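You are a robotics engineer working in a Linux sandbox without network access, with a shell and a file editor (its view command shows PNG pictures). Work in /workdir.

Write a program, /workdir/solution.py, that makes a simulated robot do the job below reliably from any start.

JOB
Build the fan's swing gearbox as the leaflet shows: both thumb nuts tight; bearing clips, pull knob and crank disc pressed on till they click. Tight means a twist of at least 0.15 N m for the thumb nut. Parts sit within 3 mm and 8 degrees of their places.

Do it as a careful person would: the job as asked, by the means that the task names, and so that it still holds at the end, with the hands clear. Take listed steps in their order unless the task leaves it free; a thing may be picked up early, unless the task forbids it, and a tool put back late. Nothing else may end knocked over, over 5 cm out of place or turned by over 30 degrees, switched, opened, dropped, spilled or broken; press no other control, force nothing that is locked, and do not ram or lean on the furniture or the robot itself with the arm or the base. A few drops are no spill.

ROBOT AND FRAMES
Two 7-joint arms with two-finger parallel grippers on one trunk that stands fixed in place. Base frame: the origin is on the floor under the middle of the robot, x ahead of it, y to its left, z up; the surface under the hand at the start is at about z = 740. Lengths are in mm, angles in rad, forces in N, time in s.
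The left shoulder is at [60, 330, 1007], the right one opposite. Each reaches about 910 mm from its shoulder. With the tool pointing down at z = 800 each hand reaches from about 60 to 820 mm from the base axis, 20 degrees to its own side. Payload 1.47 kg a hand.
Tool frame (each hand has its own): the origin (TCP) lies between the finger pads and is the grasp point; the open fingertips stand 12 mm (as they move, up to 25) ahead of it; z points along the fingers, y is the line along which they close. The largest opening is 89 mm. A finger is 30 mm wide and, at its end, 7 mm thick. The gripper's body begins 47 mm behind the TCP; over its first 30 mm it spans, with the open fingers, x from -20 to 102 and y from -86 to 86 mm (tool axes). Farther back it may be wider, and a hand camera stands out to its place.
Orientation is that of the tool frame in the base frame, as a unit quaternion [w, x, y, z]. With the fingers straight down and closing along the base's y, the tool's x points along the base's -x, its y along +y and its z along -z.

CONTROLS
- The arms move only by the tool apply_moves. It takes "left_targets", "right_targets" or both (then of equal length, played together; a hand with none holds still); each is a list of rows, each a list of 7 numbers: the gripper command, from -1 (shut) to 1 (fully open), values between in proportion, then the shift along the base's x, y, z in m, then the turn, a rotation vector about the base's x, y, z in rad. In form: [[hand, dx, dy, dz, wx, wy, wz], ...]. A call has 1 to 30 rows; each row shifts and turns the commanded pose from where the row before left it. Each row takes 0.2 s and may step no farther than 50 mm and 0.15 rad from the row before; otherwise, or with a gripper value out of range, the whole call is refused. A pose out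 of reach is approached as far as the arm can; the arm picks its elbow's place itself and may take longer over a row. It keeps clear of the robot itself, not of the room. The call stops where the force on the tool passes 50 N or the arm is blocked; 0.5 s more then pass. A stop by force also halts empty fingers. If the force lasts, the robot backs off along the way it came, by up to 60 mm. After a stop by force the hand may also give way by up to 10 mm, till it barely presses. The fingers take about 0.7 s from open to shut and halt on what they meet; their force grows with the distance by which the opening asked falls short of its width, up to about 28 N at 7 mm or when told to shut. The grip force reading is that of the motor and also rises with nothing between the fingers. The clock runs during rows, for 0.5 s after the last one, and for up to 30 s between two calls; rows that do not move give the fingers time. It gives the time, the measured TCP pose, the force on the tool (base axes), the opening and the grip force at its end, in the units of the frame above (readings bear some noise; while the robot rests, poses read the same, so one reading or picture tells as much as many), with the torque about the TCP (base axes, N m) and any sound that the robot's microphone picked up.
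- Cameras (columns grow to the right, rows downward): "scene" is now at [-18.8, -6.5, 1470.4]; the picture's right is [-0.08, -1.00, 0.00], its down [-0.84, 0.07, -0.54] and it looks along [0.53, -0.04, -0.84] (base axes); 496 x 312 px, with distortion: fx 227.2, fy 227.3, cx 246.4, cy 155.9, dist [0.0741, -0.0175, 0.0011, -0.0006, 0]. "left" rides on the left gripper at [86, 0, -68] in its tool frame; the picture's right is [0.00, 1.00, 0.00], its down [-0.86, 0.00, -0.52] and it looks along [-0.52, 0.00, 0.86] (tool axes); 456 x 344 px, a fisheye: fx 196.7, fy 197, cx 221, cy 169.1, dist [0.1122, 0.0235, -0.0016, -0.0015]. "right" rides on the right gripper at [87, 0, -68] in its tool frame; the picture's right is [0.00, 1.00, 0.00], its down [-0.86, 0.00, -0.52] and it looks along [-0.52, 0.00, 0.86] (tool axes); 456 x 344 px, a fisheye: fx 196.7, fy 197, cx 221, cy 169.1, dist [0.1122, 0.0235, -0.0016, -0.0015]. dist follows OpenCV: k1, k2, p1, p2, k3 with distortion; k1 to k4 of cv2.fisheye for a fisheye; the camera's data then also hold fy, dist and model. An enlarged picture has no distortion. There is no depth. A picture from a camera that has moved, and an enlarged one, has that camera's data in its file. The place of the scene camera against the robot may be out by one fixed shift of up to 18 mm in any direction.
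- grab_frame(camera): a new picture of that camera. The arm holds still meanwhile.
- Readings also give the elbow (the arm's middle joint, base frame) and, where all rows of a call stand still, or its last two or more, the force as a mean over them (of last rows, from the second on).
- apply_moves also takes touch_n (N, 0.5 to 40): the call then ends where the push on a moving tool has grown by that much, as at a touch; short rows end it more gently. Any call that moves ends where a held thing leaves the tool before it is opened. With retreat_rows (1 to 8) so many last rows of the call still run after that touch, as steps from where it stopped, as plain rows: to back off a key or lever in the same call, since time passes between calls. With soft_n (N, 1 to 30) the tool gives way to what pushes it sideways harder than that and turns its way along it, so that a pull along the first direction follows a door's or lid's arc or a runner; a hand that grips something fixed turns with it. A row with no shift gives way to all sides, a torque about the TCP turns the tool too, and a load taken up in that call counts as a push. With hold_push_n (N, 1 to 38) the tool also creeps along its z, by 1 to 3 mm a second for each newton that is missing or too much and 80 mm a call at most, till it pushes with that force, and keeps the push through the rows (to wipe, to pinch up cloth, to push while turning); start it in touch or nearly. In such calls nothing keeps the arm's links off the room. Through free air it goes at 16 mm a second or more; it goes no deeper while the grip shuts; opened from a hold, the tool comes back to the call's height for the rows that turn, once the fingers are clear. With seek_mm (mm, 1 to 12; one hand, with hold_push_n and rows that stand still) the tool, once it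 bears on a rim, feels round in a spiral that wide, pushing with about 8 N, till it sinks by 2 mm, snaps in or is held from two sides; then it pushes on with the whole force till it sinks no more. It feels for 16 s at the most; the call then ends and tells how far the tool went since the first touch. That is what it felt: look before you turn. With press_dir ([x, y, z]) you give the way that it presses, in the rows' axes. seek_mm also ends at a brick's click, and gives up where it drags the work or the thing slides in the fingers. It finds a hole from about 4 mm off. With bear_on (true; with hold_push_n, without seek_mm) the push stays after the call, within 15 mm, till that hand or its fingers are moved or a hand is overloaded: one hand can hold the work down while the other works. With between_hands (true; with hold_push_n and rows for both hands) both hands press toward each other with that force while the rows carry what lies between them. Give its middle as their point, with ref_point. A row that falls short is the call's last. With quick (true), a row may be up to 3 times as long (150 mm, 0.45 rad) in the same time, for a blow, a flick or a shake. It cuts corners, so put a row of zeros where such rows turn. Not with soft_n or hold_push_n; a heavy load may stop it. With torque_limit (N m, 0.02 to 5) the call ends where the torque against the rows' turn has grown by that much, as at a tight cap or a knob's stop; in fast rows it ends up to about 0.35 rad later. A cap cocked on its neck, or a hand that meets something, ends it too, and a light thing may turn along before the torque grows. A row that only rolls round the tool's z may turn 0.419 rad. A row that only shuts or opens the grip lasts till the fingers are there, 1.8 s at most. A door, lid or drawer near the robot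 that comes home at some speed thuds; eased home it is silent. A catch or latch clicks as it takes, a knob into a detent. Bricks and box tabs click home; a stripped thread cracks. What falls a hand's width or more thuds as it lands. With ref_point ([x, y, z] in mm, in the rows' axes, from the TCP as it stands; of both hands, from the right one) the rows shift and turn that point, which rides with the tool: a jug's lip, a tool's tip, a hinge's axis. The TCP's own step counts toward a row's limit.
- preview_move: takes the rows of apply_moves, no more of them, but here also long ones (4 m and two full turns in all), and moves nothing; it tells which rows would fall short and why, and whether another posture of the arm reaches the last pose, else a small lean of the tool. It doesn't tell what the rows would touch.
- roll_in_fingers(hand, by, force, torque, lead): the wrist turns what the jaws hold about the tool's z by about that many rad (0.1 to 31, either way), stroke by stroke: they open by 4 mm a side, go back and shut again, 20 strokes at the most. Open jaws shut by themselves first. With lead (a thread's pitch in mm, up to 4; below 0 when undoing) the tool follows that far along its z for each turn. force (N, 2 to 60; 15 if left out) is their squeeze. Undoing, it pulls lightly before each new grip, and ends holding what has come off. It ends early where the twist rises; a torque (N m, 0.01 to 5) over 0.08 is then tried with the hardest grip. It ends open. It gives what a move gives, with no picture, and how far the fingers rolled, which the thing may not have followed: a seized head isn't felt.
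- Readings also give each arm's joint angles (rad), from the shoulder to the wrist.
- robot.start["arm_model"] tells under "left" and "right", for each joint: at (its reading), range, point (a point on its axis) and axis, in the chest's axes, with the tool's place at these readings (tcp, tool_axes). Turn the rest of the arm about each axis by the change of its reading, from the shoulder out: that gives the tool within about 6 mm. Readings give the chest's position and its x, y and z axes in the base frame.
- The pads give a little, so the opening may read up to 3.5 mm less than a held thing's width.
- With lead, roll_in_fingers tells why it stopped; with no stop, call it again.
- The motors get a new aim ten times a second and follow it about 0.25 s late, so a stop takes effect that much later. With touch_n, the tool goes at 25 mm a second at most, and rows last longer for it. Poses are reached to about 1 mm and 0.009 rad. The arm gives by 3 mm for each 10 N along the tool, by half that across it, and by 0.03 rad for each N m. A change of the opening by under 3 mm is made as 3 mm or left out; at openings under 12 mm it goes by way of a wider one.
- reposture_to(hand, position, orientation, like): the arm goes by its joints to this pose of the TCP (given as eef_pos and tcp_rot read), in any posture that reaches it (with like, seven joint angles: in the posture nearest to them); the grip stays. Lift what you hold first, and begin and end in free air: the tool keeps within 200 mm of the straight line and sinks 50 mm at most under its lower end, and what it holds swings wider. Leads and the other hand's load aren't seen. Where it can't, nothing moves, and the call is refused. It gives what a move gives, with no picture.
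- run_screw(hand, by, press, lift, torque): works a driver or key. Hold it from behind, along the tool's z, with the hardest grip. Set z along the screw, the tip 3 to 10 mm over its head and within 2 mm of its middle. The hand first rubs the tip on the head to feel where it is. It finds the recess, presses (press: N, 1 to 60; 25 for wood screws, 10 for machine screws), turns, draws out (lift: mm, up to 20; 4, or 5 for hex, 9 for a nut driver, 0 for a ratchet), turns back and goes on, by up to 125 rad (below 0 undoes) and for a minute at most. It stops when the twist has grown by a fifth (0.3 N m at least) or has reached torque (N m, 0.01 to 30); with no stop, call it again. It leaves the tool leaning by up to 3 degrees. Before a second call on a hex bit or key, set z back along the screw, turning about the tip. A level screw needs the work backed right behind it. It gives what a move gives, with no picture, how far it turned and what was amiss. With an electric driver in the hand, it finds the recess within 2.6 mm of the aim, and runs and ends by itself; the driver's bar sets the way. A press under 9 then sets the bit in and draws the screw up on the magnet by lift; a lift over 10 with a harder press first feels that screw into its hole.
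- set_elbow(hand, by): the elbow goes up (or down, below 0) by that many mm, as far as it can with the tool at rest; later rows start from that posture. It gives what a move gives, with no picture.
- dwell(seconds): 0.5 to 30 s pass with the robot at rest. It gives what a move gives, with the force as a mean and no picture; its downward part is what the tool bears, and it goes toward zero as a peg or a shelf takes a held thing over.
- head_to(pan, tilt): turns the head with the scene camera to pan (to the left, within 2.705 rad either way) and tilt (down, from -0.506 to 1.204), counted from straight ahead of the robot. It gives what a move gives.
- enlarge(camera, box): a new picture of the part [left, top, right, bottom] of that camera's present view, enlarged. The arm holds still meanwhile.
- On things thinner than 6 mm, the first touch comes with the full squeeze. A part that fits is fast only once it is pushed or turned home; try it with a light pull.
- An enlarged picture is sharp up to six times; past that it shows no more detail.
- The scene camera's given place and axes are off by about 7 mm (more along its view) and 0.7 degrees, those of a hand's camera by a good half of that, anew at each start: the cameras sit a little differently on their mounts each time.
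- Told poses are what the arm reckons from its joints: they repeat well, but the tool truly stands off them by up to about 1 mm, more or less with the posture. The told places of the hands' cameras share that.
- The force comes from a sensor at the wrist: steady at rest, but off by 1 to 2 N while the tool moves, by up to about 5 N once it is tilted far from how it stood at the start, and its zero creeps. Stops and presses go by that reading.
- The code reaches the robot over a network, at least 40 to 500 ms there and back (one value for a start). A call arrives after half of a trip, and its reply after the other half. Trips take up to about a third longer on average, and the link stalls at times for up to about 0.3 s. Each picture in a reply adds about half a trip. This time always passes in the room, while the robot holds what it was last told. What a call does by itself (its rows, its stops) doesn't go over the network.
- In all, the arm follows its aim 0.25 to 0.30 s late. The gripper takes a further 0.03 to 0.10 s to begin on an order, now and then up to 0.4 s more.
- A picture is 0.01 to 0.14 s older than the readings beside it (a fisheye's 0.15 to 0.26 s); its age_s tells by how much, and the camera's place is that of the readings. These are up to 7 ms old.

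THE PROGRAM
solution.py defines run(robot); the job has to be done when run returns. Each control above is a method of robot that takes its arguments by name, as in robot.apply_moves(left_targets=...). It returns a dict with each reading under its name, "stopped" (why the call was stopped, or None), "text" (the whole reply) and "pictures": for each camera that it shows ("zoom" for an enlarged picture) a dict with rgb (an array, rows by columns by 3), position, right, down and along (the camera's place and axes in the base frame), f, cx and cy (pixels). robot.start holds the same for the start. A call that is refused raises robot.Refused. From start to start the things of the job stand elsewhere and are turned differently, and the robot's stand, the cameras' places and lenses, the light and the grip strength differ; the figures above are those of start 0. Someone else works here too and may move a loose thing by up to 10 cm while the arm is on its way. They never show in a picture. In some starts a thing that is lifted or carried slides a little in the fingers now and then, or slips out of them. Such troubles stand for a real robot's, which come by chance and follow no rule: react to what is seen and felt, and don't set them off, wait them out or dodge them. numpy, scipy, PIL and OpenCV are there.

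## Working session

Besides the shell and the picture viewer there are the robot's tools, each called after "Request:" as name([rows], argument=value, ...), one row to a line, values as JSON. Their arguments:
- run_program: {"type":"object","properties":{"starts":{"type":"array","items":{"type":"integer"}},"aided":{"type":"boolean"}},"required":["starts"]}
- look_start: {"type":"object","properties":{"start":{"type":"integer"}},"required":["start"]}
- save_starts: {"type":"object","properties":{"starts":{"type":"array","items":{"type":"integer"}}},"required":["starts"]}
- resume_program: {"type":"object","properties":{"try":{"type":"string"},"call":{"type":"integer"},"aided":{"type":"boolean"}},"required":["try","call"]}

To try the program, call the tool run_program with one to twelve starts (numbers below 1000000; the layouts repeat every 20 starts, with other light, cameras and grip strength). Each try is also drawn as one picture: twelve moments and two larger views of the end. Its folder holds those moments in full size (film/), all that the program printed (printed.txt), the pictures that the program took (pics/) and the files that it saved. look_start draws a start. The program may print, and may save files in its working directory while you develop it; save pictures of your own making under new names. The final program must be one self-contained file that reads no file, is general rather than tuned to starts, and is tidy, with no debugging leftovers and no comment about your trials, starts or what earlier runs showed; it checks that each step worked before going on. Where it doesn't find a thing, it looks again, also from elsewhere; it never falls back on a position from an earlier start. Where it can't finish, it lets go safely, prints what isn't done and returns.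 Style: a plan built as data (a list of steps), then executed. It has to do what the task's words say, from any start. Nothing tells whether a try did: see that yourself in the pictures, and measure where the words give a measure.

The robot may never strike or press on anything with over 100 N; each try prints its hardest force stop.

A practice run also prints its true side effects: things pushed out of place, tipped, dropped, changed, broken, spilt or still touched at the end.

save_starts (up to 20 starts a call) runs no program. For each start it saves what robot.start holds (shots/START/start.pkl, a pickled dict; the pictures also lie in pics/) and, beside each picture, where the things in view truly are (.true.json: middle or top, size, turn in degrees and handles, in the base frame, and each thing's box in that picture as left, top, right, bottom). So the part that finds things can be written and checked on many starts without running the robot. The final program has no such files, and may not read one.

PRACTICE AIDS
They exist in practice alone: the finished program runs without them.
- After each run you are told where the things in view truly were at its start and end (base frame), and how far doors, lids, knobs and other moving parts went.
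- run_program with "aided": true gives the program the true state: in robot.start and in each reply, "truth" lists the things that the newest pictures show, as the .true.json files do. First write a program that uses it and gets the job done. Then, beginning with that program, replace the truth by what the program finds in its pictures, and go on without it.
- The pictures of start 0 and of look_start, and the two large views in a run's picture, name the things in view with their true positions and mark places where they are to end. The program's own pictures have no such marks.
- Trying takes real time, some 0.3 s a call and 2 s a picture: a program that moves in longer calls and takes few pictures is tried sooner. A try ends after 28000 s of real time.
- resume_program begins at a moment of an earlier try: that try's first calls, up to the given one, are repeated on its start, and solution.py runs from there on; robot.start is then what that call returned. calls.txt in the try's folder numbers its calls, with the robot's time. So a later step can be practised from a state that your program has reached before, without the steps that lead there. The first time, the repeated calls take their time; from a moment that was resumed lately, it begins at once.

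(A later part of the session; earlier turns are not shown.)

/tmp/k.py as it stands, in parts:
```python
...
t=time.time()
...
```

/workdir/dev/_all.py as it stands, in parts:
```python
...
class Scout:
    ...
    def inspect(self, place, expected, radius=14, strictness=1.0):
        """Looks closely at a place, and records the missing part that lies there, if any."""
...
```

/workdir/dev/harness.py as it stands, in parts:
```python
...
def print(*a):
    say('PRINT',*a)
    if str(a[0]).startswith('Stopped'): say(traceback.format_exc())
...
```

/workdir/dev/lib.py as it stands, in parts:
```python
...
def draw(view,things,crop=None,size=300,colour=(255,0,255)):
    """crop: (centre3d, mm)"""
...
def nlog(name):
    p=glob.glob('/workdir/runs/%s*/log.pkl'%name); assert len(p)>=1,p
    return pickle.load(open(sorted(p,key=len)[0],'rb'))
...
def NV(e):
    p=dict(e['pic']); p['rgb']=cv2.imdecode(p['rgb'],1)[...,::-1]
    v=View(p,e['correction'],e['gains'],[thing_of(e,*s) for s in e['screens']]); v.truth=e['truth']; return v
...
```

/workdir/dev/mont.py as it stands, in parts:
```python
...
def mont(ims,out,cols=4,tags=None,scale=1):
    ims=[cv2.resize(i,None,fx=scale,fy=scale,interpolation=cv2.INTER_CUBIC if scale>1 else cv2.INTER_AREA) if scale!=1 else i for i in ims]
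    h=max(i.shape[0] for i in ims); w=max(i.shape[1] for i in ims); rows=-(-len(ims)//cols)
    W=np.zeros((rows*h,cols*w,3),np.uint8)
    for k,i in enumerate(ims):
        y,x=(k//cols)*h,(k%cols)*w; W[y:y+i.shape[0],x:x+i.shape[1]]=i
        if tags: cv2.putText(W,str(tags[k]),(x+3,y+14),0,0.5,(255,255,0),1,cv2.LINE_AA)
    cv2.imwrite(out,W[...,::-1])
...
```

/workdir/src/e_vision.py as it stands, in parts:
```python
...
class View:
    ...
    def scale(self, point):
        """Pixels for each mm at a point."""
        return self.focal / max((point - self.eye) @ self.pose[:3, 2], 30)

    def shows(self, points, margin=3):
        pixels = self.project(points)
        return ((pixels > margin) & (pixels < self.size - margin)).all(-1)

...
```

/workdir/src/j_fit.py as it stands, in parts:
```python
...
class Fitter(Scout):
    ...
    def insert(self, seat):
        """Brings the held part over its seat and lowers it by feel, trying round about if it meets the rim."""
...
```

```bash
cd /workdir && cat src/g_bench.py && cat > /tmp/a.py <<'E'
import sys; sys.path.insert(0,'/workdir/dev')
from lib import *
L=nlog('040_start303')
for i in list(range(114,200)):
    e=L[i]
    print(i,e['tag'],[ (t['centre'],t.get('tilt')) for t in e['truth'] if 'steel' in t['name']])
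E
python3 /tmp/a.py | head -70
```

```text
# ---------------------------------------------------------------- what is known of the table

class Bench:
    """Where everything was last seen. The fitted parts are kept by seat, in the case's frame."""

    def __init__(self, board, leaflet, case):
        self.board = board
        self.leaflet = leaflet
        self.gearbox = case
        self.fitted = {}
        self.loose = []

    @property
    def fixtures(self):
        return Thing(FIXTURES, self.board.pose)

    def standing(self, without=None):
        """The things on the board."""
        return [thing for thing in [self.fixtures, self.gearbox] + self.loose if thing is not without]

    def near(self, place, radius, without=None):
        return [thing for thing in self.standing(without) if thing.distance(place[None], radius)[0] < radius]

    def forget(self, thing):
        self.loose = [other for other in self.loose if other is not thing]

    def has_room(self, thing):
        """Whether a part can be where it seems to be, with all else that is known."""
        off_board = (np.abs(carry(inverse(self.board.pose), thing.middle)[:2]) > BOARD_HALF + 9).any()
        if thing.lowest < TABLE_Z - 3 or (off_board and thing.lowest > TABLE_Z + 4):
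            return False
        core = carry(thing.pose, thing.kind.shape.core)
        if self.gearbox.hides(core[::17], thing.middle + 500 * Z).mean() > 0.6:
            return False
        return all((other.distance(core, 0) < 0).mean() < 0.4 for other in self.standing(thing) + [self.board])

    def tallest(self):
        return max(BOARD_Z + 56, self.gearbox.points[:, 2].max())

    def on_table(self, points):
        """Which points lie where a loose part can: on the board, or on the table round it."""
        x, y, _ = np.moveaxis(carry(inverse(self.board.pose), points), -1, 0)
        behind, along, _ = np.moveaxis(carry(inverse(self.leaflet.pose), points), -1, 0)
        return (x > -202) & (x < 300) & (y > -407) & (y < 475) & ((behind < -8) | (np.abs(along) > 225))

    def slopes(self, place):
        """The turns by which a part at a place may be tipped because it lies across the board's edge."""
        local = carry(inverse(self.board.pose), place)
        outward = [self.board.pose[:3, k] * np.sign(local[k])
                   for k in (0, 1) if abs(abs(local[k]) - BOARD_HALF[k]) < 25]
        return [turn(np.cross(Z, out) * angle * DEG) for out in outward for angle in (16, 25, 35, 46)]

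    def record(self, seat, part):
        """Notes the part that sits in a seat, or None, and so what the gearbox looks like."""
        self.fitted.pop(seat, None)
        if part:
            self.fitted[seat] = part.moved(inverse(self.gearbox.pose))
        solids = list(CASE.shape.solids)
        for thing in self.fitted.values():
            for solid in map(copy.copy, thing.kind.shape.solids):
                solid.pose = thing.pose @ solid.pose
                solids.append(solid)
        self.gearbox.kind = replace(CASE, name="gearbox", shape=Shape(*solids))

    def clearance(self, balls, poses, without=None, limit=4.0):
        """For each pose of a set of balls, how far they stay from everything, counted up to the limit."""
        poses = np.reshape(poses, (-1, 4, 4))
        least = np.full(len(poses), float(limit))
        points = balls[balls[:, 3] == 0]
        for group in (points[::11], balls[balls[:, 3] > 0], points):
            free = least > 0
            if not len(group) or not free.any():
                continue
            centres = group[:, :3] @ np.swapaxes(poses[free, :3, :3], 1, 2) + poses[free, None, :3, 3]
            far = limit + group[:, 3].max()
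            gaps = np.minimum(centres[..., 2] - TABLE_Z, self.leaflet.distance(centres, far + 7) - 7)
            low = centres[..., 2] - group[:, 3] < self.tallest() + limit
            if low.any():
                lows = centres[low]
                middle, radius = (lows.min(0) + lows.max(0)) / 2, norm(np.ptp(lows, axis=0)) / 2 + far
                things = [self.board] + self.near(middle, radius, without)
                gaps[low] = np.min([gaps[low]] + [thing.distance(lows, far) for thing in things], 0)
            least[free] = np.minimum(least[free], (gaps - group[:, 3]).min(-1))
        return least

    def free_spots(self, place, room):
        """Three places on the board with about so much room round them, and not far from a place."""
        spots = carry(self.board.pose, grid((120, 340, 0), 20))
        gaps = np.min([thing.distance(spots + Z * 3, room) for thing in self.standing()], 0)
        border = (BOARD_HALF - np.abs(carry(inverse(self.board.pose), spots)[:, :2])).min(1)
        chosen = []
        for spot in spots[np.argsort(norm(spots - place) / 12 - np.minimum(gaps, border))]:
            if all(norm(spot - other) > 100 for other in chosen):
                chosen.append(spot)
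        return chosen[:3]


def on_board(pose):
    """A pose set level, at the height of the board's top."""
    return shift([*pose[:2, 3], BOARD_Z]) @ turn(Z * heading(pose[:3, 0]))


def overview(robot):
    """The board, the leaflet and the case as the scene camera shows them."""
    camera = Camera(robot, "scene")
    for pan, tilt in ((0, 0.9), (0, 1.15), (0.35, 0.8), (-0.35, 0.8)):
        robot.head_to(pan=pan, tilt=tilt)
        pose = camera_pose(robot.grab_frame(camera="scene")["pictures"]["scene"])
        view = camera.look(pose, carry(pose, Z * 900), 1500)
        blue = cv2.morphologyEx((view.map(likeness, "blue") > 0.3).astype(np.uint8), cv2.MORPH_OPEN, np.ones((3, 3)))
        patches = cv2.findContours(blue, cv2.RETR_EXTERNAL, cv2.CHAIN_APPROX_SIMPLE)[0]
        if not patches:
            continue
        rim = view.on_level(max(patches, key=cv2.contourArea)[:, 0], BOARD_Z)
        middle = np.r_[cv2.minAreaRect(rim[:, :2].astype(np.float32))[0], BOARD_Z]
        camera.balance(view)
        view = camera.look(pose, middle + [90, 0, 60], 950)
        board = loose_fit(Thing(BOARD, shift(middle)), view, np.arange(-15, 16, 3) * DEG, 40, 5.0)
        leaflet = Thing(LEAFLET, board.pose @ shift([250, 0, TABLE_Z - BOARD_Z]))
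        leaflet = level_fit(leaflet, view, np.arange(-24, 25, 2) * DEG, 100, 5.0)
        if min(evidence(board, [view])[0], evidence(leaflet, [view])[0]) < 0.3:
            continue
        for y in (0, -200, 200):
            case = Thing(CASE, board.pose @ shift(Y * y))
            view = camera.look(pose, case.middle, 400)
            case = level_fit(case, view, np.arange(0, 360, 5) * DEG, 130, 2.0)
            if borne_out(case, [view]):
                level = on_board(board.pose) @ inverse(board.pose)
                return Bench(board.moved(level), leaflet.moved(level), case.moved(level))
    raise CannotFinish("the board, the leaflet and the gear case are not all in sight")


def level_fit(thing, view, yaws, radius, grain):
    """A thing found in a view after a slide and a turn on the surface that it stands on."""
    for _ in range(2):
        offsets = grid((radius, radius, 0), grain / 2) @ thing.pose[:3, :3].T
        thing = search(thing.kind, [view], [thing.pose @ turn(Z * yaw) for yaw in yaws], offsets, grain)[0][1]
        radius = 5 * grain
    return refine(thing, [view], [5, 5, 0, 0, 0, 0.1], 2 * grain, thing.pose)


def loose_fit(thing, view, yaws, radius, grain):
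    """A thing as it appears to a camera whose place is known only roughly."""
    ray = unit(thing.middle - view.eye)
    depths = np.linspace(-0.8, 0.8, 11) * radius
    for coarseness in (2.5, 1):
        poses = [shift(ray * depth) @ thing.pose @ turn(Z * yaw) for depth in depths for yaw in yaws]
        offsets = grid((radius, radius, 0), coarseness * grain / 2) @ view.pose[:3, :3].T
        ranked = search(thing.kind, [view], poses, offsets, coarseness * grain)
        thing, radius, yaws, depths = ranked[0][1], 4 * grain, np.array([-1, 0, 1]) * DEG, depths[2:-2]
    spread = [5 * grain] * 3 + [0.02] * 3
    fits = [refine(start, [view], spread, 3 * grain) for _, start in ranked[:5]]
    return refine(max(fits, key=lambda fit: merit(fit, [view])), [view], spread, grain)


def hand_eye(views, cases):
    """The camera's correction and the case's pose that explain how the case appeared, and the misfit in pixels."""
    points = CASE.shape.points[::25]
    guess = on_board(cases[0].pose)
    spread = np.r_[[5] * 3, [0.01] * 3, 50, 50, 0.3, 0.002, 0.002, 0.5, [0.2] * 3 * len(views)]

    def unpack(values):
        rows = (values * spread).reshape(-1, 3)
        return shift(rows[0]) @ turn(rows[1]), guess @ shift(rows[2]) @ turn(rows[3]), rows[4:]

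    def misses(values):
        correction, case, slips = unpack(values)
        found = [values]
        for view, seen, slip in zip(views, cases, slips):
            appears = view.pose @ inverse(view.pose @ correction) @ shift(slip) @ case
            found.append((view.project(carry(appears, points)) - view.project(carry(seen.pose, points))).ravel())
        return np.concatenate(found)
    solution = least_squares(misses, 0 * spread)
    return *unpack(solution.x)[:2], solution.fun[len(spread):].std()


def sightings(bench, kind, views):
    """Places where the views show a patch of the kind's colour that no known thing explains, the likeliest first."""
    found = []
    for view in views:
        pixels = np.dstack(np.meshgrid(*map(np.arange, view.size)))
        scale = view.scale(view.on_level(view.size / 2, BOARD_Z))
        known = sum(view.silhouette(thing) for thing in bench.standing() + [bench.leaflet] + view.screens[:1])
        free = (cv2.dilate(known, np.ones((int(5 * scale),) * 2)) == 0) & bench.on_table(view.on_level(pixels, TABLE_Z))
        speck = np.ones((int(2.5 * scale),) * 2)
        patches = cv2.morphologyEx(view.map(likeness, kind.colour) * free, cv2.MORPH_OPEN, speck)
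        patches = cv2.GaussianBlur(patches, (0, 0), 0.5 * kind.shape.reach * scale)
        peaks = (patches >= cv2.dilate(patches, np.ones((15, 15)))) & (patches > 0.06)
        found += zip(patches[peaks], view.on_level(pixels[peaks], BOARD_Z + 0.25 * kind.shape.reach + 2))
    places = [carry(bench.board.pose, hole) for hole in RACK_HOLES if kind in (STEEL_AXLE, BRASS_AXLE)]
    for _, place in sorted(found, key=lambda pair: -pair[0]):
        if all(norm(place - other) > kind.shape.reach for other in places):
            places.append(place)
    return places


114 glance [([588.0, 47.0, 762.0], 0), ([662.0, 259.0, 775.0], 0), ([662.0, 215.0, 775.0], 0)]
115 glance [([588.0, 47.0, 762.0], 0), ([662.0, 259.0, 775.0], 0), ([662.0, 215.0, 775.0], 0)]
116 check_load [([588.0, 47.0, 762.0], 0), ([662.0, 259.0, 775.0], 0), ([662.0, 215.0, 844.0], 0)]
117 review [([588.0, 47.0, 762.0], 0), ([662.0, 259.0, 775.0], 0), ([627.0, 101.0, 775.0], 0)]
118 inspect [([588.0, 47.0, 762.0], 0), ([662.0, 259.0, 775.0], 0), ([627.0, 101.0, 775.0], 0)]
119 inspect [([588.0, 47.0, 762.0], 0), ([662.0, 259.0, 775.0], 0), ([627.0, 101.0, 775.0], 0)]
120 inspect [([588.0, 47.0, 762.0], 0), ([662.0, 259.0, 775.0], 0), ([627.0, 101.0, 775.0], 0)]
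121 inspect [([588.0, 47.0, 762.0], 0), ([662.0, 259.0, 775.0], 0), ([627.0, 101.0, 775.0], 0)]
122 glance [([588.0, 47.0, 762.0], 0), ([662.0, 259.0, 775.0], 0), ([627.0, 101.0, 775.0], 0)]
123 glance [([588.0, 47.0, 762.0], 0), ([662.0, 259.0, 775.0], 0), ([627.0, 101.0, 775.0], 0)]
124 check_load [([588.0, 47.0, 762.0], 0), ([662.0, 258.0, 843.0], 0), ([627.0, 101.0, 775.0], 0)]
125 glance [([588.0, 47.0, 762.0], 0), ([588.0, -44.0, 843.0], 0), ([627.0, 101.0, 775.0], 0)]
126 check_load [([588.0, 47.0, 762.0], 0), ([588.0, 25.0, 843.0], 0), ([627.0, 101.0, 775.0], 0)]
127 glance [([588.0, 47.0, 762.0], 0), ([588.0, 26.0, 790.0], 0), ([627.0, 101.0, 775.0], 0)]
128 check_load [([588.0, 47.0, 762.0], 0), ([588.0, 26.0, 790.0], 0), ([627.0, 101.0, 775.0], 0)]
129 measure [([588.0, 47.0, 762.0], 0), ([588.0, 25.0, 777.0], 0), ([627.0, 101.0, 775.0], 0)]
130 measure [([588.0, 47.0, 762.0], 0), ([588.0, 25.0, 777.0], 0), ([627.0, 101.0, 775.0], 0)]
131 inspect [([588.0, 47.0, 762.0], 0), ([588.0, 25.0, 777.0], 0), ([627.0, 101.0, 775.0], 0)]
132 inspect [([588.0, 47.0, 762.0], 0), ([588.0, 25.0, 777.0], 0), ([627.0, 101.0, 775.0], 0)]
133 review [([588.0, 47.0, 762.0], 0), ([588.0, 25.0, 777.0], 0), ([627.0, 101.0, 775.0], 0)]
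134 inspect [([588.0, 47.0, 762.0], 0), ([588.0, 25.0, 777.0], 0), ([627.0, 101.0, 775.0], 0)]
135 inspect [([588.0, 47.0, 762.0], 0), ([588.0, 25.0, 777.0], 0), ([627.0, 101.0, 775.0], 0)]
136 inspect [([588.0, 47.0, 762.0], 0), ([588.0, 25.0, 777.0], 0), ([627.0, 101.0, 775.0], 0)]
137 inspect [([588.0, 47.0, 762.0], 0), ([588.0, 25.0, 777.0], 0), ([627.0, 101.0, 775.0], 0)]
138 inspect [([588.0, 47.0, 762.0], 0), ([588.0, 25.0, 777.0], 0), ([627.0, 101.0, 775.0], 0)]
139 inspect [([588.0, 47.0, 762.0], 0), ([588.0, 25.0, 777.0], 0), ([627.0, 101.0, 775.0], 0)]
140 survey [([588.0, 47.0, 762.0], 0), ([588.0, 25.0, 777.0], 0), ([627.0, 101.0, 775.0], 0)]
141 survey [([588.0, 47.0, 762.0], 0), ([588.0, 25.0, 777.0], 0), ([627.0, 101.0, 775.0], 0)]
142 survey [([588.0, 47.0, 762.0], 0), ([588.0, 25.0, 777.0], 0), ([627.0, 101.0, 775.0], 0)]
143 survey [([588.0, 47.0, 762.0], 0), ([588.0, 25.0, 777.0], 0), ([627.0, 101.0, 775.0], 0)]
144 survey [([588.0, 47.0, 762.0], 0), ([588.0, 25.0, 777.0], 0), ([627.0, 101.0, 775.0], 0)]
145 survey [([588.0, 47.0, 762.0], 0), ([588.0, 25.0, 777.0], 0), ([627.0, 101.0, 775.0], 0)]
146 survey [([588.0, 47.0, 762.0], 0), ([588.0, 25.0, 777.0], 0), ([627.0, 101.0, 775.0], 0)]
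147 survey [([588.0, 47.0, 762.0], 0), ([588.0, 25.0, 777.0], 0), ([627.0, 101.0, 775.0], 0)]
148 survey [([588.0, 47.0, 762.0], 0), ([588.0, 25.0, 777.0], 0), ([627.0, 101.0, 775.0], 0)]
149 survey [([588.0, 47.0, 762.0], 0), ([588.0, 25.0, 777.0], 0), ([627.0, 101.0, 775.0], 0)]
150 survey [([588.0, 47.0, 762.0], 0), ([588.0, 25.0, 777.0], 0), ([627.0, 101.0, 775.0], 0)]
151 survey [([588.0, 47.0, 762.0], 0), ([588.0, 25.0, 777.0], 0), ([627.0, 101.0, 775.0], 0)]
152 survey [([588.0, 47.0, 762.0], 0), ([588.0, 25.0, 777.0], 0), ([627.0, 101.0, 775.0], 0)]
153 survey [([588.0, 47.0, 762.0], 0), ([588.0, 25.0, 777.0], 0), ([627.0, 101.0, 775.0], 0)]
154 survey [([588.0, 47.0, 762.0], 0), ([588.0, 25.0, 777.0], 0), ([627.0, 101.0, 775.0], 0)]
155 inspect [([588.0, 47.0, 762.0], 0), ([588.0, 25.0, 777.0], 0), ([627.0, 101.0, 775.0], 0)]
156 inspect [([588.0, 47.0, 762.0], 0), ([588.0, 25.0, 777.0], 0), ([627.0, 101.0, 775.0], 0)]
157 inspect [([588.0, 47.0, 762.0], 0), ([588.0, 25.0, 777.0], 0), ([627.0, 101.0, 775.0], 0)]
158 inspect [([588.0, 47.0, 762.0], 0), ([588.0, 25.0, 777.0], 0), ([627.0, 101.0, 775.0], 0)]
159 inspect [([588.0, 47.0, 762.0], 0), ([588.0, 25.0, 777.0], 0), ([627.0, 101.0, 775.0], 0)]
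160 inspect [([588.0, 47.0, 762.0], 0), ([588.0, 25.0, 777.0], 0), ([627.0, 101.0, 775.0], 0)]
161 inspect [([588.0, 47.0, 762.0], 0), ([588.0, 25.0, 777.0], 0), ([627.0, 101.0, 775.0], 0)]
162 inspect [([588.0, 47.0, 762.0], 0), ([588.0, 25.0, 777.0], 0), ([627.0, 101.0, 775.0], 0)]
163 inspect [([588.0, 47.0, 762.0], 0), ([588.0, 25.0, 777.0], 0), ([627.0, 101.0, 775.0], 0)]
164 inspect [([588.0, 47.0, 762.0], 0), ([588.0, 25.0, 777.0], 0), ([627.0, 101.0, 775.0], 0)]
165 inspect [([588.0, 47.0, 762.0], 0), ([588.0, 25.0, 777.0], 0), ([627.0, 101.0, 775.0], 0)]
166 inspect [([588.0, 47.0, 762.0], 0), ([588.0, 25.0, 777.0], 0), ([627.0, 101.0, 775.0], 0)]
167 inspect [([588.0, 47.0, 762.0], 0), ([588.0, 25.0, 777.0], 0), ([627.0, 101.0, 775.0], 0)]
168 inspect [([588.0, 47.0, 762.0], 0), ([588.0, 25.0, 777.0], 0), ([627.0, 101.0, 775.0], 0)]
169 inspect [([588.0, 47.0, 762.0], 0), ([588.0, 25.0, 777.0], 0), ([627.0, 101.0, 775.0], 0)]
170 inspect [([588.0, 47.0, 762.0], 0), ([588.0, 25.0, 777.0], 0), ([627.0, 101.0, 775.0], 0)]
171 inspect [([588.0, 47.0, 762.0], 0), ([588.0, 25.0, 777.0], 0), ([627.0, 101.0, 775.0], 0)]
172 inspect [([588.0, 47.0, 762.0], 0), ([588.0, 25.0, 777.0], 0), ([627.0, 101.0, 775.0], 0)]
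173 inspect [([588.0, 47.0, 762.0], 0), ([588.0, 25.0, 777.0], 0), ([627.0, 101.0, 775.0], 0)]
174 inspect [([588.0, 47.0, 762.0], 0), ([588.0, 25.0, 777.0], 0), ([627.0, 101.0, 775.0], 0)]
175 inspect [([588.0, 47.0, 762.0], 0), ([588.0, 25.0, 777.0], 0), ([627.0, 101.0, 775.0], 0)]
176 inspect [([588.0, 47.0, 762.0], 0), ([588.0, 25.0, 777.0], 0), ([627.0, 101.0, 775.0], 0)]
177 inspect [([588.0, 47.0, 762.0], 0), ([588.0, 25.0, 777.0], 0), ([627.0, 101.0, 775.0], 0)]
178 inspect [([588.0, 47.0, 762.0], 0), ([588.0, 25.0, 777.0], 0), ([627.0, 101.0, 775.0], 0)]
179 inspect [([588.0, 47.0, 762.0], 0), ([588.0, 25.0, 777.0], 0), ([627.0, 101.0, 775.0], 0)]
180 inspect [([588.0, 47.0, 762.0], 0), ([588.0, 25.0, 777.0], 0), ([627.0, 101.0, 775.0], 0)]
181 inspect [([588.0, 47.0, 762.0], 0), ([588.0, 25.0, 777.0], 0), ([627.0, 101.0, 775.0], 0)]
182 inspect [([588.0, 47.0, 762.0], 0), ([588.0, 25.0, 777.0], 0), ([627.0, 101.0, 775.0], 0)]
183 inspect [([588.0, 47.0, 762.0], 0), ([588.0, 25.0, 777.0], 0), ([627.0, 101.0, 775.0], 0)]
```

```bash
cd /workdir && cat > /tmp/a.py <<'E'
import sys; sys.path.insert(0,'/workdir/dev')
from lib import *
L=nlog('040_start303')
P=np.array([627,101,765.])
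ims=[]
for i in [117,133]+list(range(140,155)):
    v=NV(L[i])
    if v.shows(P,20):
        print(i,v.eye, v.scale(P)); ims.append(draw(v,[],(P,140),330))
mont(ims,3,'/workdir/pics/m.png') if False else None
import inspect; print(inspect.signature(mont))
mont(ims,3)
E
python3 /tmp/a.py; cat dev/mont.py; cat src/d_parts.py | sed -n 60,186p
```

```text
117 [ 715.39   95.29 1078.13] 1.5014787821155673
133 [ 588.19  124.88 1078.12] 1.6684946127010105
147 [ 492.22  -67.18 1079.21] 1.2675662416800524
148 [ 623.72 -134.38 1079.51] 1.3957031247697584
149 [ 643.01  306.39 1077.93] 1.2716176759042983
150 [ 492.81  307.19 1077.22] 1.1991741108505667
(ims, out, cols=4, tags=None, scale=1)
import sys,pickle,numpy as np,cv2
def mont(ims,out,cols=4,tags=None,scale=1):
    ims=[cv2.resize(i,None,fx=scale,fy=scale,interpolation=cv2.INTER_CUBIC if scale>1 else cv2.INTER_AREA) if scale!=1 else i for i in ims]
    h=max(i.shape[0] for i in ims); w=max(i.shape[1] for i in ims); rows=-(-len(ims)//cols)
    W=np.zeros((rows*h,cols*w,3),np.uint8)
    for k,i in enumerate(ims):
        y,x=(k//cols)*h,(k%cols)*w; W[y:y+i.shape[0],x:x+i.shape[1]]=i
        if tags: cv2.putText(W,str(tags[k]),(x+3,y+14),0,0.5,(255,255,0),1,cv2.LINE_AA)
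    cv2.imwrite(out,W[...,::-1])
if __name__=='__main__':
    L=pickle.load(open(sys.argv[1],'rb')); idx=eval(sys.argv[2]); cols=int(sys.argv[3]); sc=float(sys.argv[4]) if len(sys.argv)>4 else 1
    idx=[i for i in idx if i<len(L)]
    mont([L[i]['pic']['rgb'] for i in idx],'/workdir/pics/m.png',cols,[f"{i} {L[i]['tag']}" for i in idx],sc)

    def lean(self, pose):
        """How far the part is from standing as it will when fitted."""
        return np.arccos(np.clip(abs(pose[2, 2]) if self.same_inverted else pose[2, 2], -1, 1))

    def misfit(self, poses, other):
        """The angle between poses of the part and another one, as far as its symmetry lets it matter."""
        turns = [np.swapaxes(poses[..., :3, :3], -1, -2) @ (other @ same)[:3, :3] for same in self.symmetries]
        if self.round_about is None:
            cosines = (np.trace(turns, axis1=-2, axis2=-1) - 1) / 2
        else:
            cosines = turns @ self.round_about @ self.round_about
        return np.arccos(np.clip(cosines.max(0), -1, 1))


def bore(height):
    return [(0, 3.85), (0.6, 3.2), (height - 0.6, 3.2), (height, 3.85)]


def stepped(*steps):
    """The outline of stacked cylinders, each given as (top, radius)."""
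    feet = [0] + [top for top, _ in steps]
    return [point for foot, (top, radius) in zip(feet, steps) for point in ((foot, radius), (top, radius))]


def gear(*steps):
    return Shape(Lathe(stepped(*steps), [(0, 3.2), (steps[-1][0], 3.2)], [r for _, r in steps if r > 7]))


def axle(length):
    return Shape(Lathe([(0, 2), (1, 3), (length - 1, 3), (length, 2)]))


def mirrored(outline):
    return [(-z, radius) for z, radius in outline[::-1]] + outline


CASE = Kind("gear case", "grey", Shape(
    Slab((-80, 80), (-29.55, 29.55), (0, 6.1), 6),
    Slab((-61, 61), (-29.55, 29.55), (6.1, 14), 6, wall=3.15),
    *[Lathe([(6.1, 6.45), (36.7, 6.45), (36.7, 2.96), (52, 2.96), (53, 1.8)], pose=shift(X * x))
      for x in (-STUD_X, STUD_X)],
    *[Lathe([(6.1, 6.3), (9.67, 6.3)], [(6.1, 3.2), (9, 3.2), (9.67, 3.9)], pose=shift(X * x))
      for x in (CLUTCH_X, IDLER_X, CRANK_X)],
    *[Slab((a * 3.48, a * 5.85), (b * 15.6, b * 22.4), (6.1, 18.75), pose=shift(X * WORM_X))
      for a in (-1, 1) for b in (-1, 1)]), same_reversed=False, least_clarity=0.6)
WORM = Kind("steel worm", "grey", Shape(Lathe(
    mirrored([(11.5, 5), (11.5, 4.1), (14, 4.1), (14, 3), (22.9, 3), (23.5, 2.4)]),
    toothed=[5], pose=turn(X * 90 * DEG))),
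    [Grip(47, (-2, 2), 2), Grip(10, (-0.5, 0.5), 8, turn(Z * 90 * DEG))], round_about=Y, least_clarity=0.54)
CLIP = Kind("bearing clip", "brass", Shape(
    Slab((-4.35, 4.35), (-9.1, 9.1), (4.5, 11.7), spacing=1.2),
    *[Slab((-4.35, 4.35), (a * 6.5, a * 9.15), (0, 4.5), spacing=1.2) for a in (-1, 1)]),
    [Grip(18.6, (2, 11.8), 4.5), Grip(9, (4.5, 11.8), 6, turn(Z * 90 * DEG)), endwise(11.9, 4.3, (6.5, 9.1))],
    (Z, X, -Z, Y), number=2)
STEEL_AXLE = Kind("long steel axle", "grey", axle(54), [Grip(6, (36, 53)), Grip(6, (22, 32)), endwise(54, 1.8)],
                  (Z, X), Z, same_inverted=True, number=2, least_clarity=0.62)
BRASS_AXLE = Kind("short brass axle", "brass", axle(34), [Grip(6, (20, 33)), endwise(34, 1.8)], (Z, X), Z,
                  same_inverted=True)
WHEEL = Kind("white worm wheel", "white", gear((8, 15.6), (17, 7.2)),
             [Grip(31.2, (0, 8))], (Z, X, -Z), Z, least_clarity=0.72)
DOUBLE_GEAR = Kind("yellow double gear", "yellow", gear((8.8, 6.5), (15.8, 16.6), (23.8, 7.2)),
                   [Grip(33.2, (8.8, 15.8))], (Z, X, -Z), Z)
SPACER = Kind("gear spacer", "black", Shape(Lathe(stepped((16.8, 6.5)), bore(16.8))),
              [Grip(13, (6, 16.8)), endwise(16.8, 4.5)], (Z, X), Z, same_inverted=True, least_clarity=0.95)
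RED_GEAR = Kind("large red gear", "red", gear((8, 19.5)), [Grip(39.2, (0, 8))], (Z, X), Z, same_inverted=True)
SLEEVE = Kind("clutch sleeve", "green", Shape(Lathe(stepped((9, 8)), bore(9))),
              [Grip(16, (0, 9)), endwise(9, 5.5)], (Z, X), Z, same_inverted=True)
COVER = Kind("gear cover", "white", Shape(
    Slab((-80, 80), (-29.5, 29.5), (22.7, 26.7), 6),
    Slab((-61, 61), (-29.5, 29.5), (0, 24), 6, wall=3),
    *[Lathe([(26.69, r), (26.7, r)], pose=shift(X * x))
      for x, r in ((-STUD_X, 3.35), (CLUTCH_X, 3.6), (CRANK_X, 3.6), (STUD_X, 3.35))]),
    [Grip(59, (10, 26.7), 10)], (Z, -Z), least_clarity=0.95)
NUT = Kind("thumb nut", "brass", Shape(Lathe(stepped((3.8, 6.5), (12.8, 10.65)), bore(12.8))),
           [Grip(22, (3.8, 12.8)), endwise(12.8, 4.5)], (Z, X, -Z), Z, number=2)
KNOB = Kind("pull knob", "white", Shape(Lathe(
    [(0, 6.5), (15.3, 6.5), (15.3, 8.5), (17.4, 10.5), (26.4, 10.5), (28.9, 8)], [(0, 3.85), (0.6, 3.2), (15, 3.2)])),
    [Grip(21, (17.4, 26.4)), endwise(28.9, 4.5)], (Z, X, -Z), Z)
CRANK_PIN = Kind("crank pin", "grey", Shape(Lathe([(9.8, 2.5), (17, 2.5), (17.8, 1.7)], pose=shift(X * 11))))
CRANK = Kind("crank disc", "black", Shape(Lathe(stepped((9.8, 16)), bore(9.8)), *CRANK_PIN.shape.solids),
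             [Grip(32, (0, 9.8), 0, spin) for spin in SPINS], (Z, X, Y, -X, -Y, -Z), same_reversed=False)
KINDS = [COVER, RED_GEAR, DOUBLE_GEAR, WHEEL, CRANK, KNOB, NUT, SLEEVE, CLIP, BRASS_AXLE, STEEL_AXLE, WORM, SPACER]

RACK_HOLES = [(110, y, 25) for y in (171, 215, 259)]
BOARD = Kind("work board", "blue", Shape(Slab((-175, 175), (-390, 390), (-8, 0), spacing=15)))
FIXTURES = Kind("board's rack, rests and pegs", "wood", Shape(
    Slab((99, 121), (155, 275), (0, 10), 3),
    *[Slab((x - 3, x + 3), (143, 157), (0, 17)) for x in (-109, -71)],
    *[Lathe(stepped((11, 2.9)), pose=shift([x, y, 0])) for x, y in ((15, 225), (15, 295), (-10, -285))],
    Lathe(stepped((5, 9), (12, 2.8)), pose=shift([-100, -145, 0]))))
LEAFLET = Kind("leaflet", "white", Shape(Slab((0, 2), (-210, 210), (0, 282), pose=turn(Y * 20 * DEG), spacing=10)),
               same_reversed=False)


def tip_reach(opening):
    """How far the fingertips stand ahead of the TCP; the fingers swing on an arc."""
    return np.sqrt(55 ** 2 - (opening / 2 - 8.93) ** 2) - 30.04


@lru_cache(maxsize=200)
def finger_shape(opening):
    gap, tip = opening / 2, tip_reach(opening)
    layers = [(16.6, -0.4, -0.3, 7.2, 4.9), (8, 8.3, 7.2, 13.5, 0)]
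    return Shape(Slab((-22, 24), (-55, 55), (-100, -44)),
                 *[Slab((-half, half), (tip - 50, tip - back), (side * (gap + inner), side * (gap + outer)),
                        corner, pose=turn(X * 90 * DEG))
                   for half, back, inner, outer, corner in layers for side in (-1, 1)])


@lru_cache(maxsize=200)
def hand_balls(opening):
    """The hand and wrist as rows of x, y, z and radius in the tool frame; the fingers are points."""
    gap, tip = opening / 2, tip_reach(opening)
    rim = [(x, 0) for x in (1.8, 5.4, 8.4, 10.9)] + [(13.4, 0.65), (15.15, 2.45)]
    rim += [(15.8, back) for back in (4.9, 9, 13, 18, 23, 28, 33, 39)]
    quarter = [(x, gap + out, tip - back, 0) for x, back in rim for out in (0.5, 3.7, 6.93)]
    quarter += [(x, gap + out, tip - back, 0) for x in (2.7, 8)
                for out, back in ((10, 4.2), (13.1, 8.3), (13.1, 14), (13.1, 20), (13.1, 26), (13.1, 32))]
    quarter += [(8, gap + 10, tip - 45, 9), (8, gap + 22, tip - 56, 9), (8, gap + 33, -40, 10), (8, gap + 42, -48, 10),
                (2, 10, -64, 22), (2, 32, -64, 22), (2, 30, -88, 24)]
    balls = [(a * x, b * y, z, r) for x, y, z, r in quarter for a in (-1, 1) for b in (-1, 1)]
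    balls += [(0, 0, z, 40) for z in range(-120, -290, -30)]
    balls += [(-38, 0, -98, 24), (0, -45, -162, 14), (90, 0, -82, 21), (65, 0, -102, 15), (48, 0, -115, 15)]
    return np.array(balls, float)

Traceback (most recent call last):
  File "/tmp/a.py", line 12, in <module>
    mont(ims,3)
    ~~~~^^^^^^^
  File "/workdir/dev/mont.py", line 9, in mont
    cv2.imwrite(out,W[...,::-1])
    ~~~~~~~~~~~^^^^^^^^^^^^^^^^^
cv2.error: OpenCV(4.12.0) :-1: error: (-5:Bad argument) in function 'imwrite'
> Overload resolution failed:
>  - Expected 'filename' to be a str or path-like object
>  - Expected 'filename' to be a str or path-like object
```

```bash
cd /workdir && sed -i "s#^mont(ims,3)\$#mont(ims,'/workdir/pics/m.png',3)#" /tmp/a.py && python3 /tmp/a.py >/dev/null
```

```text
(no output)
```

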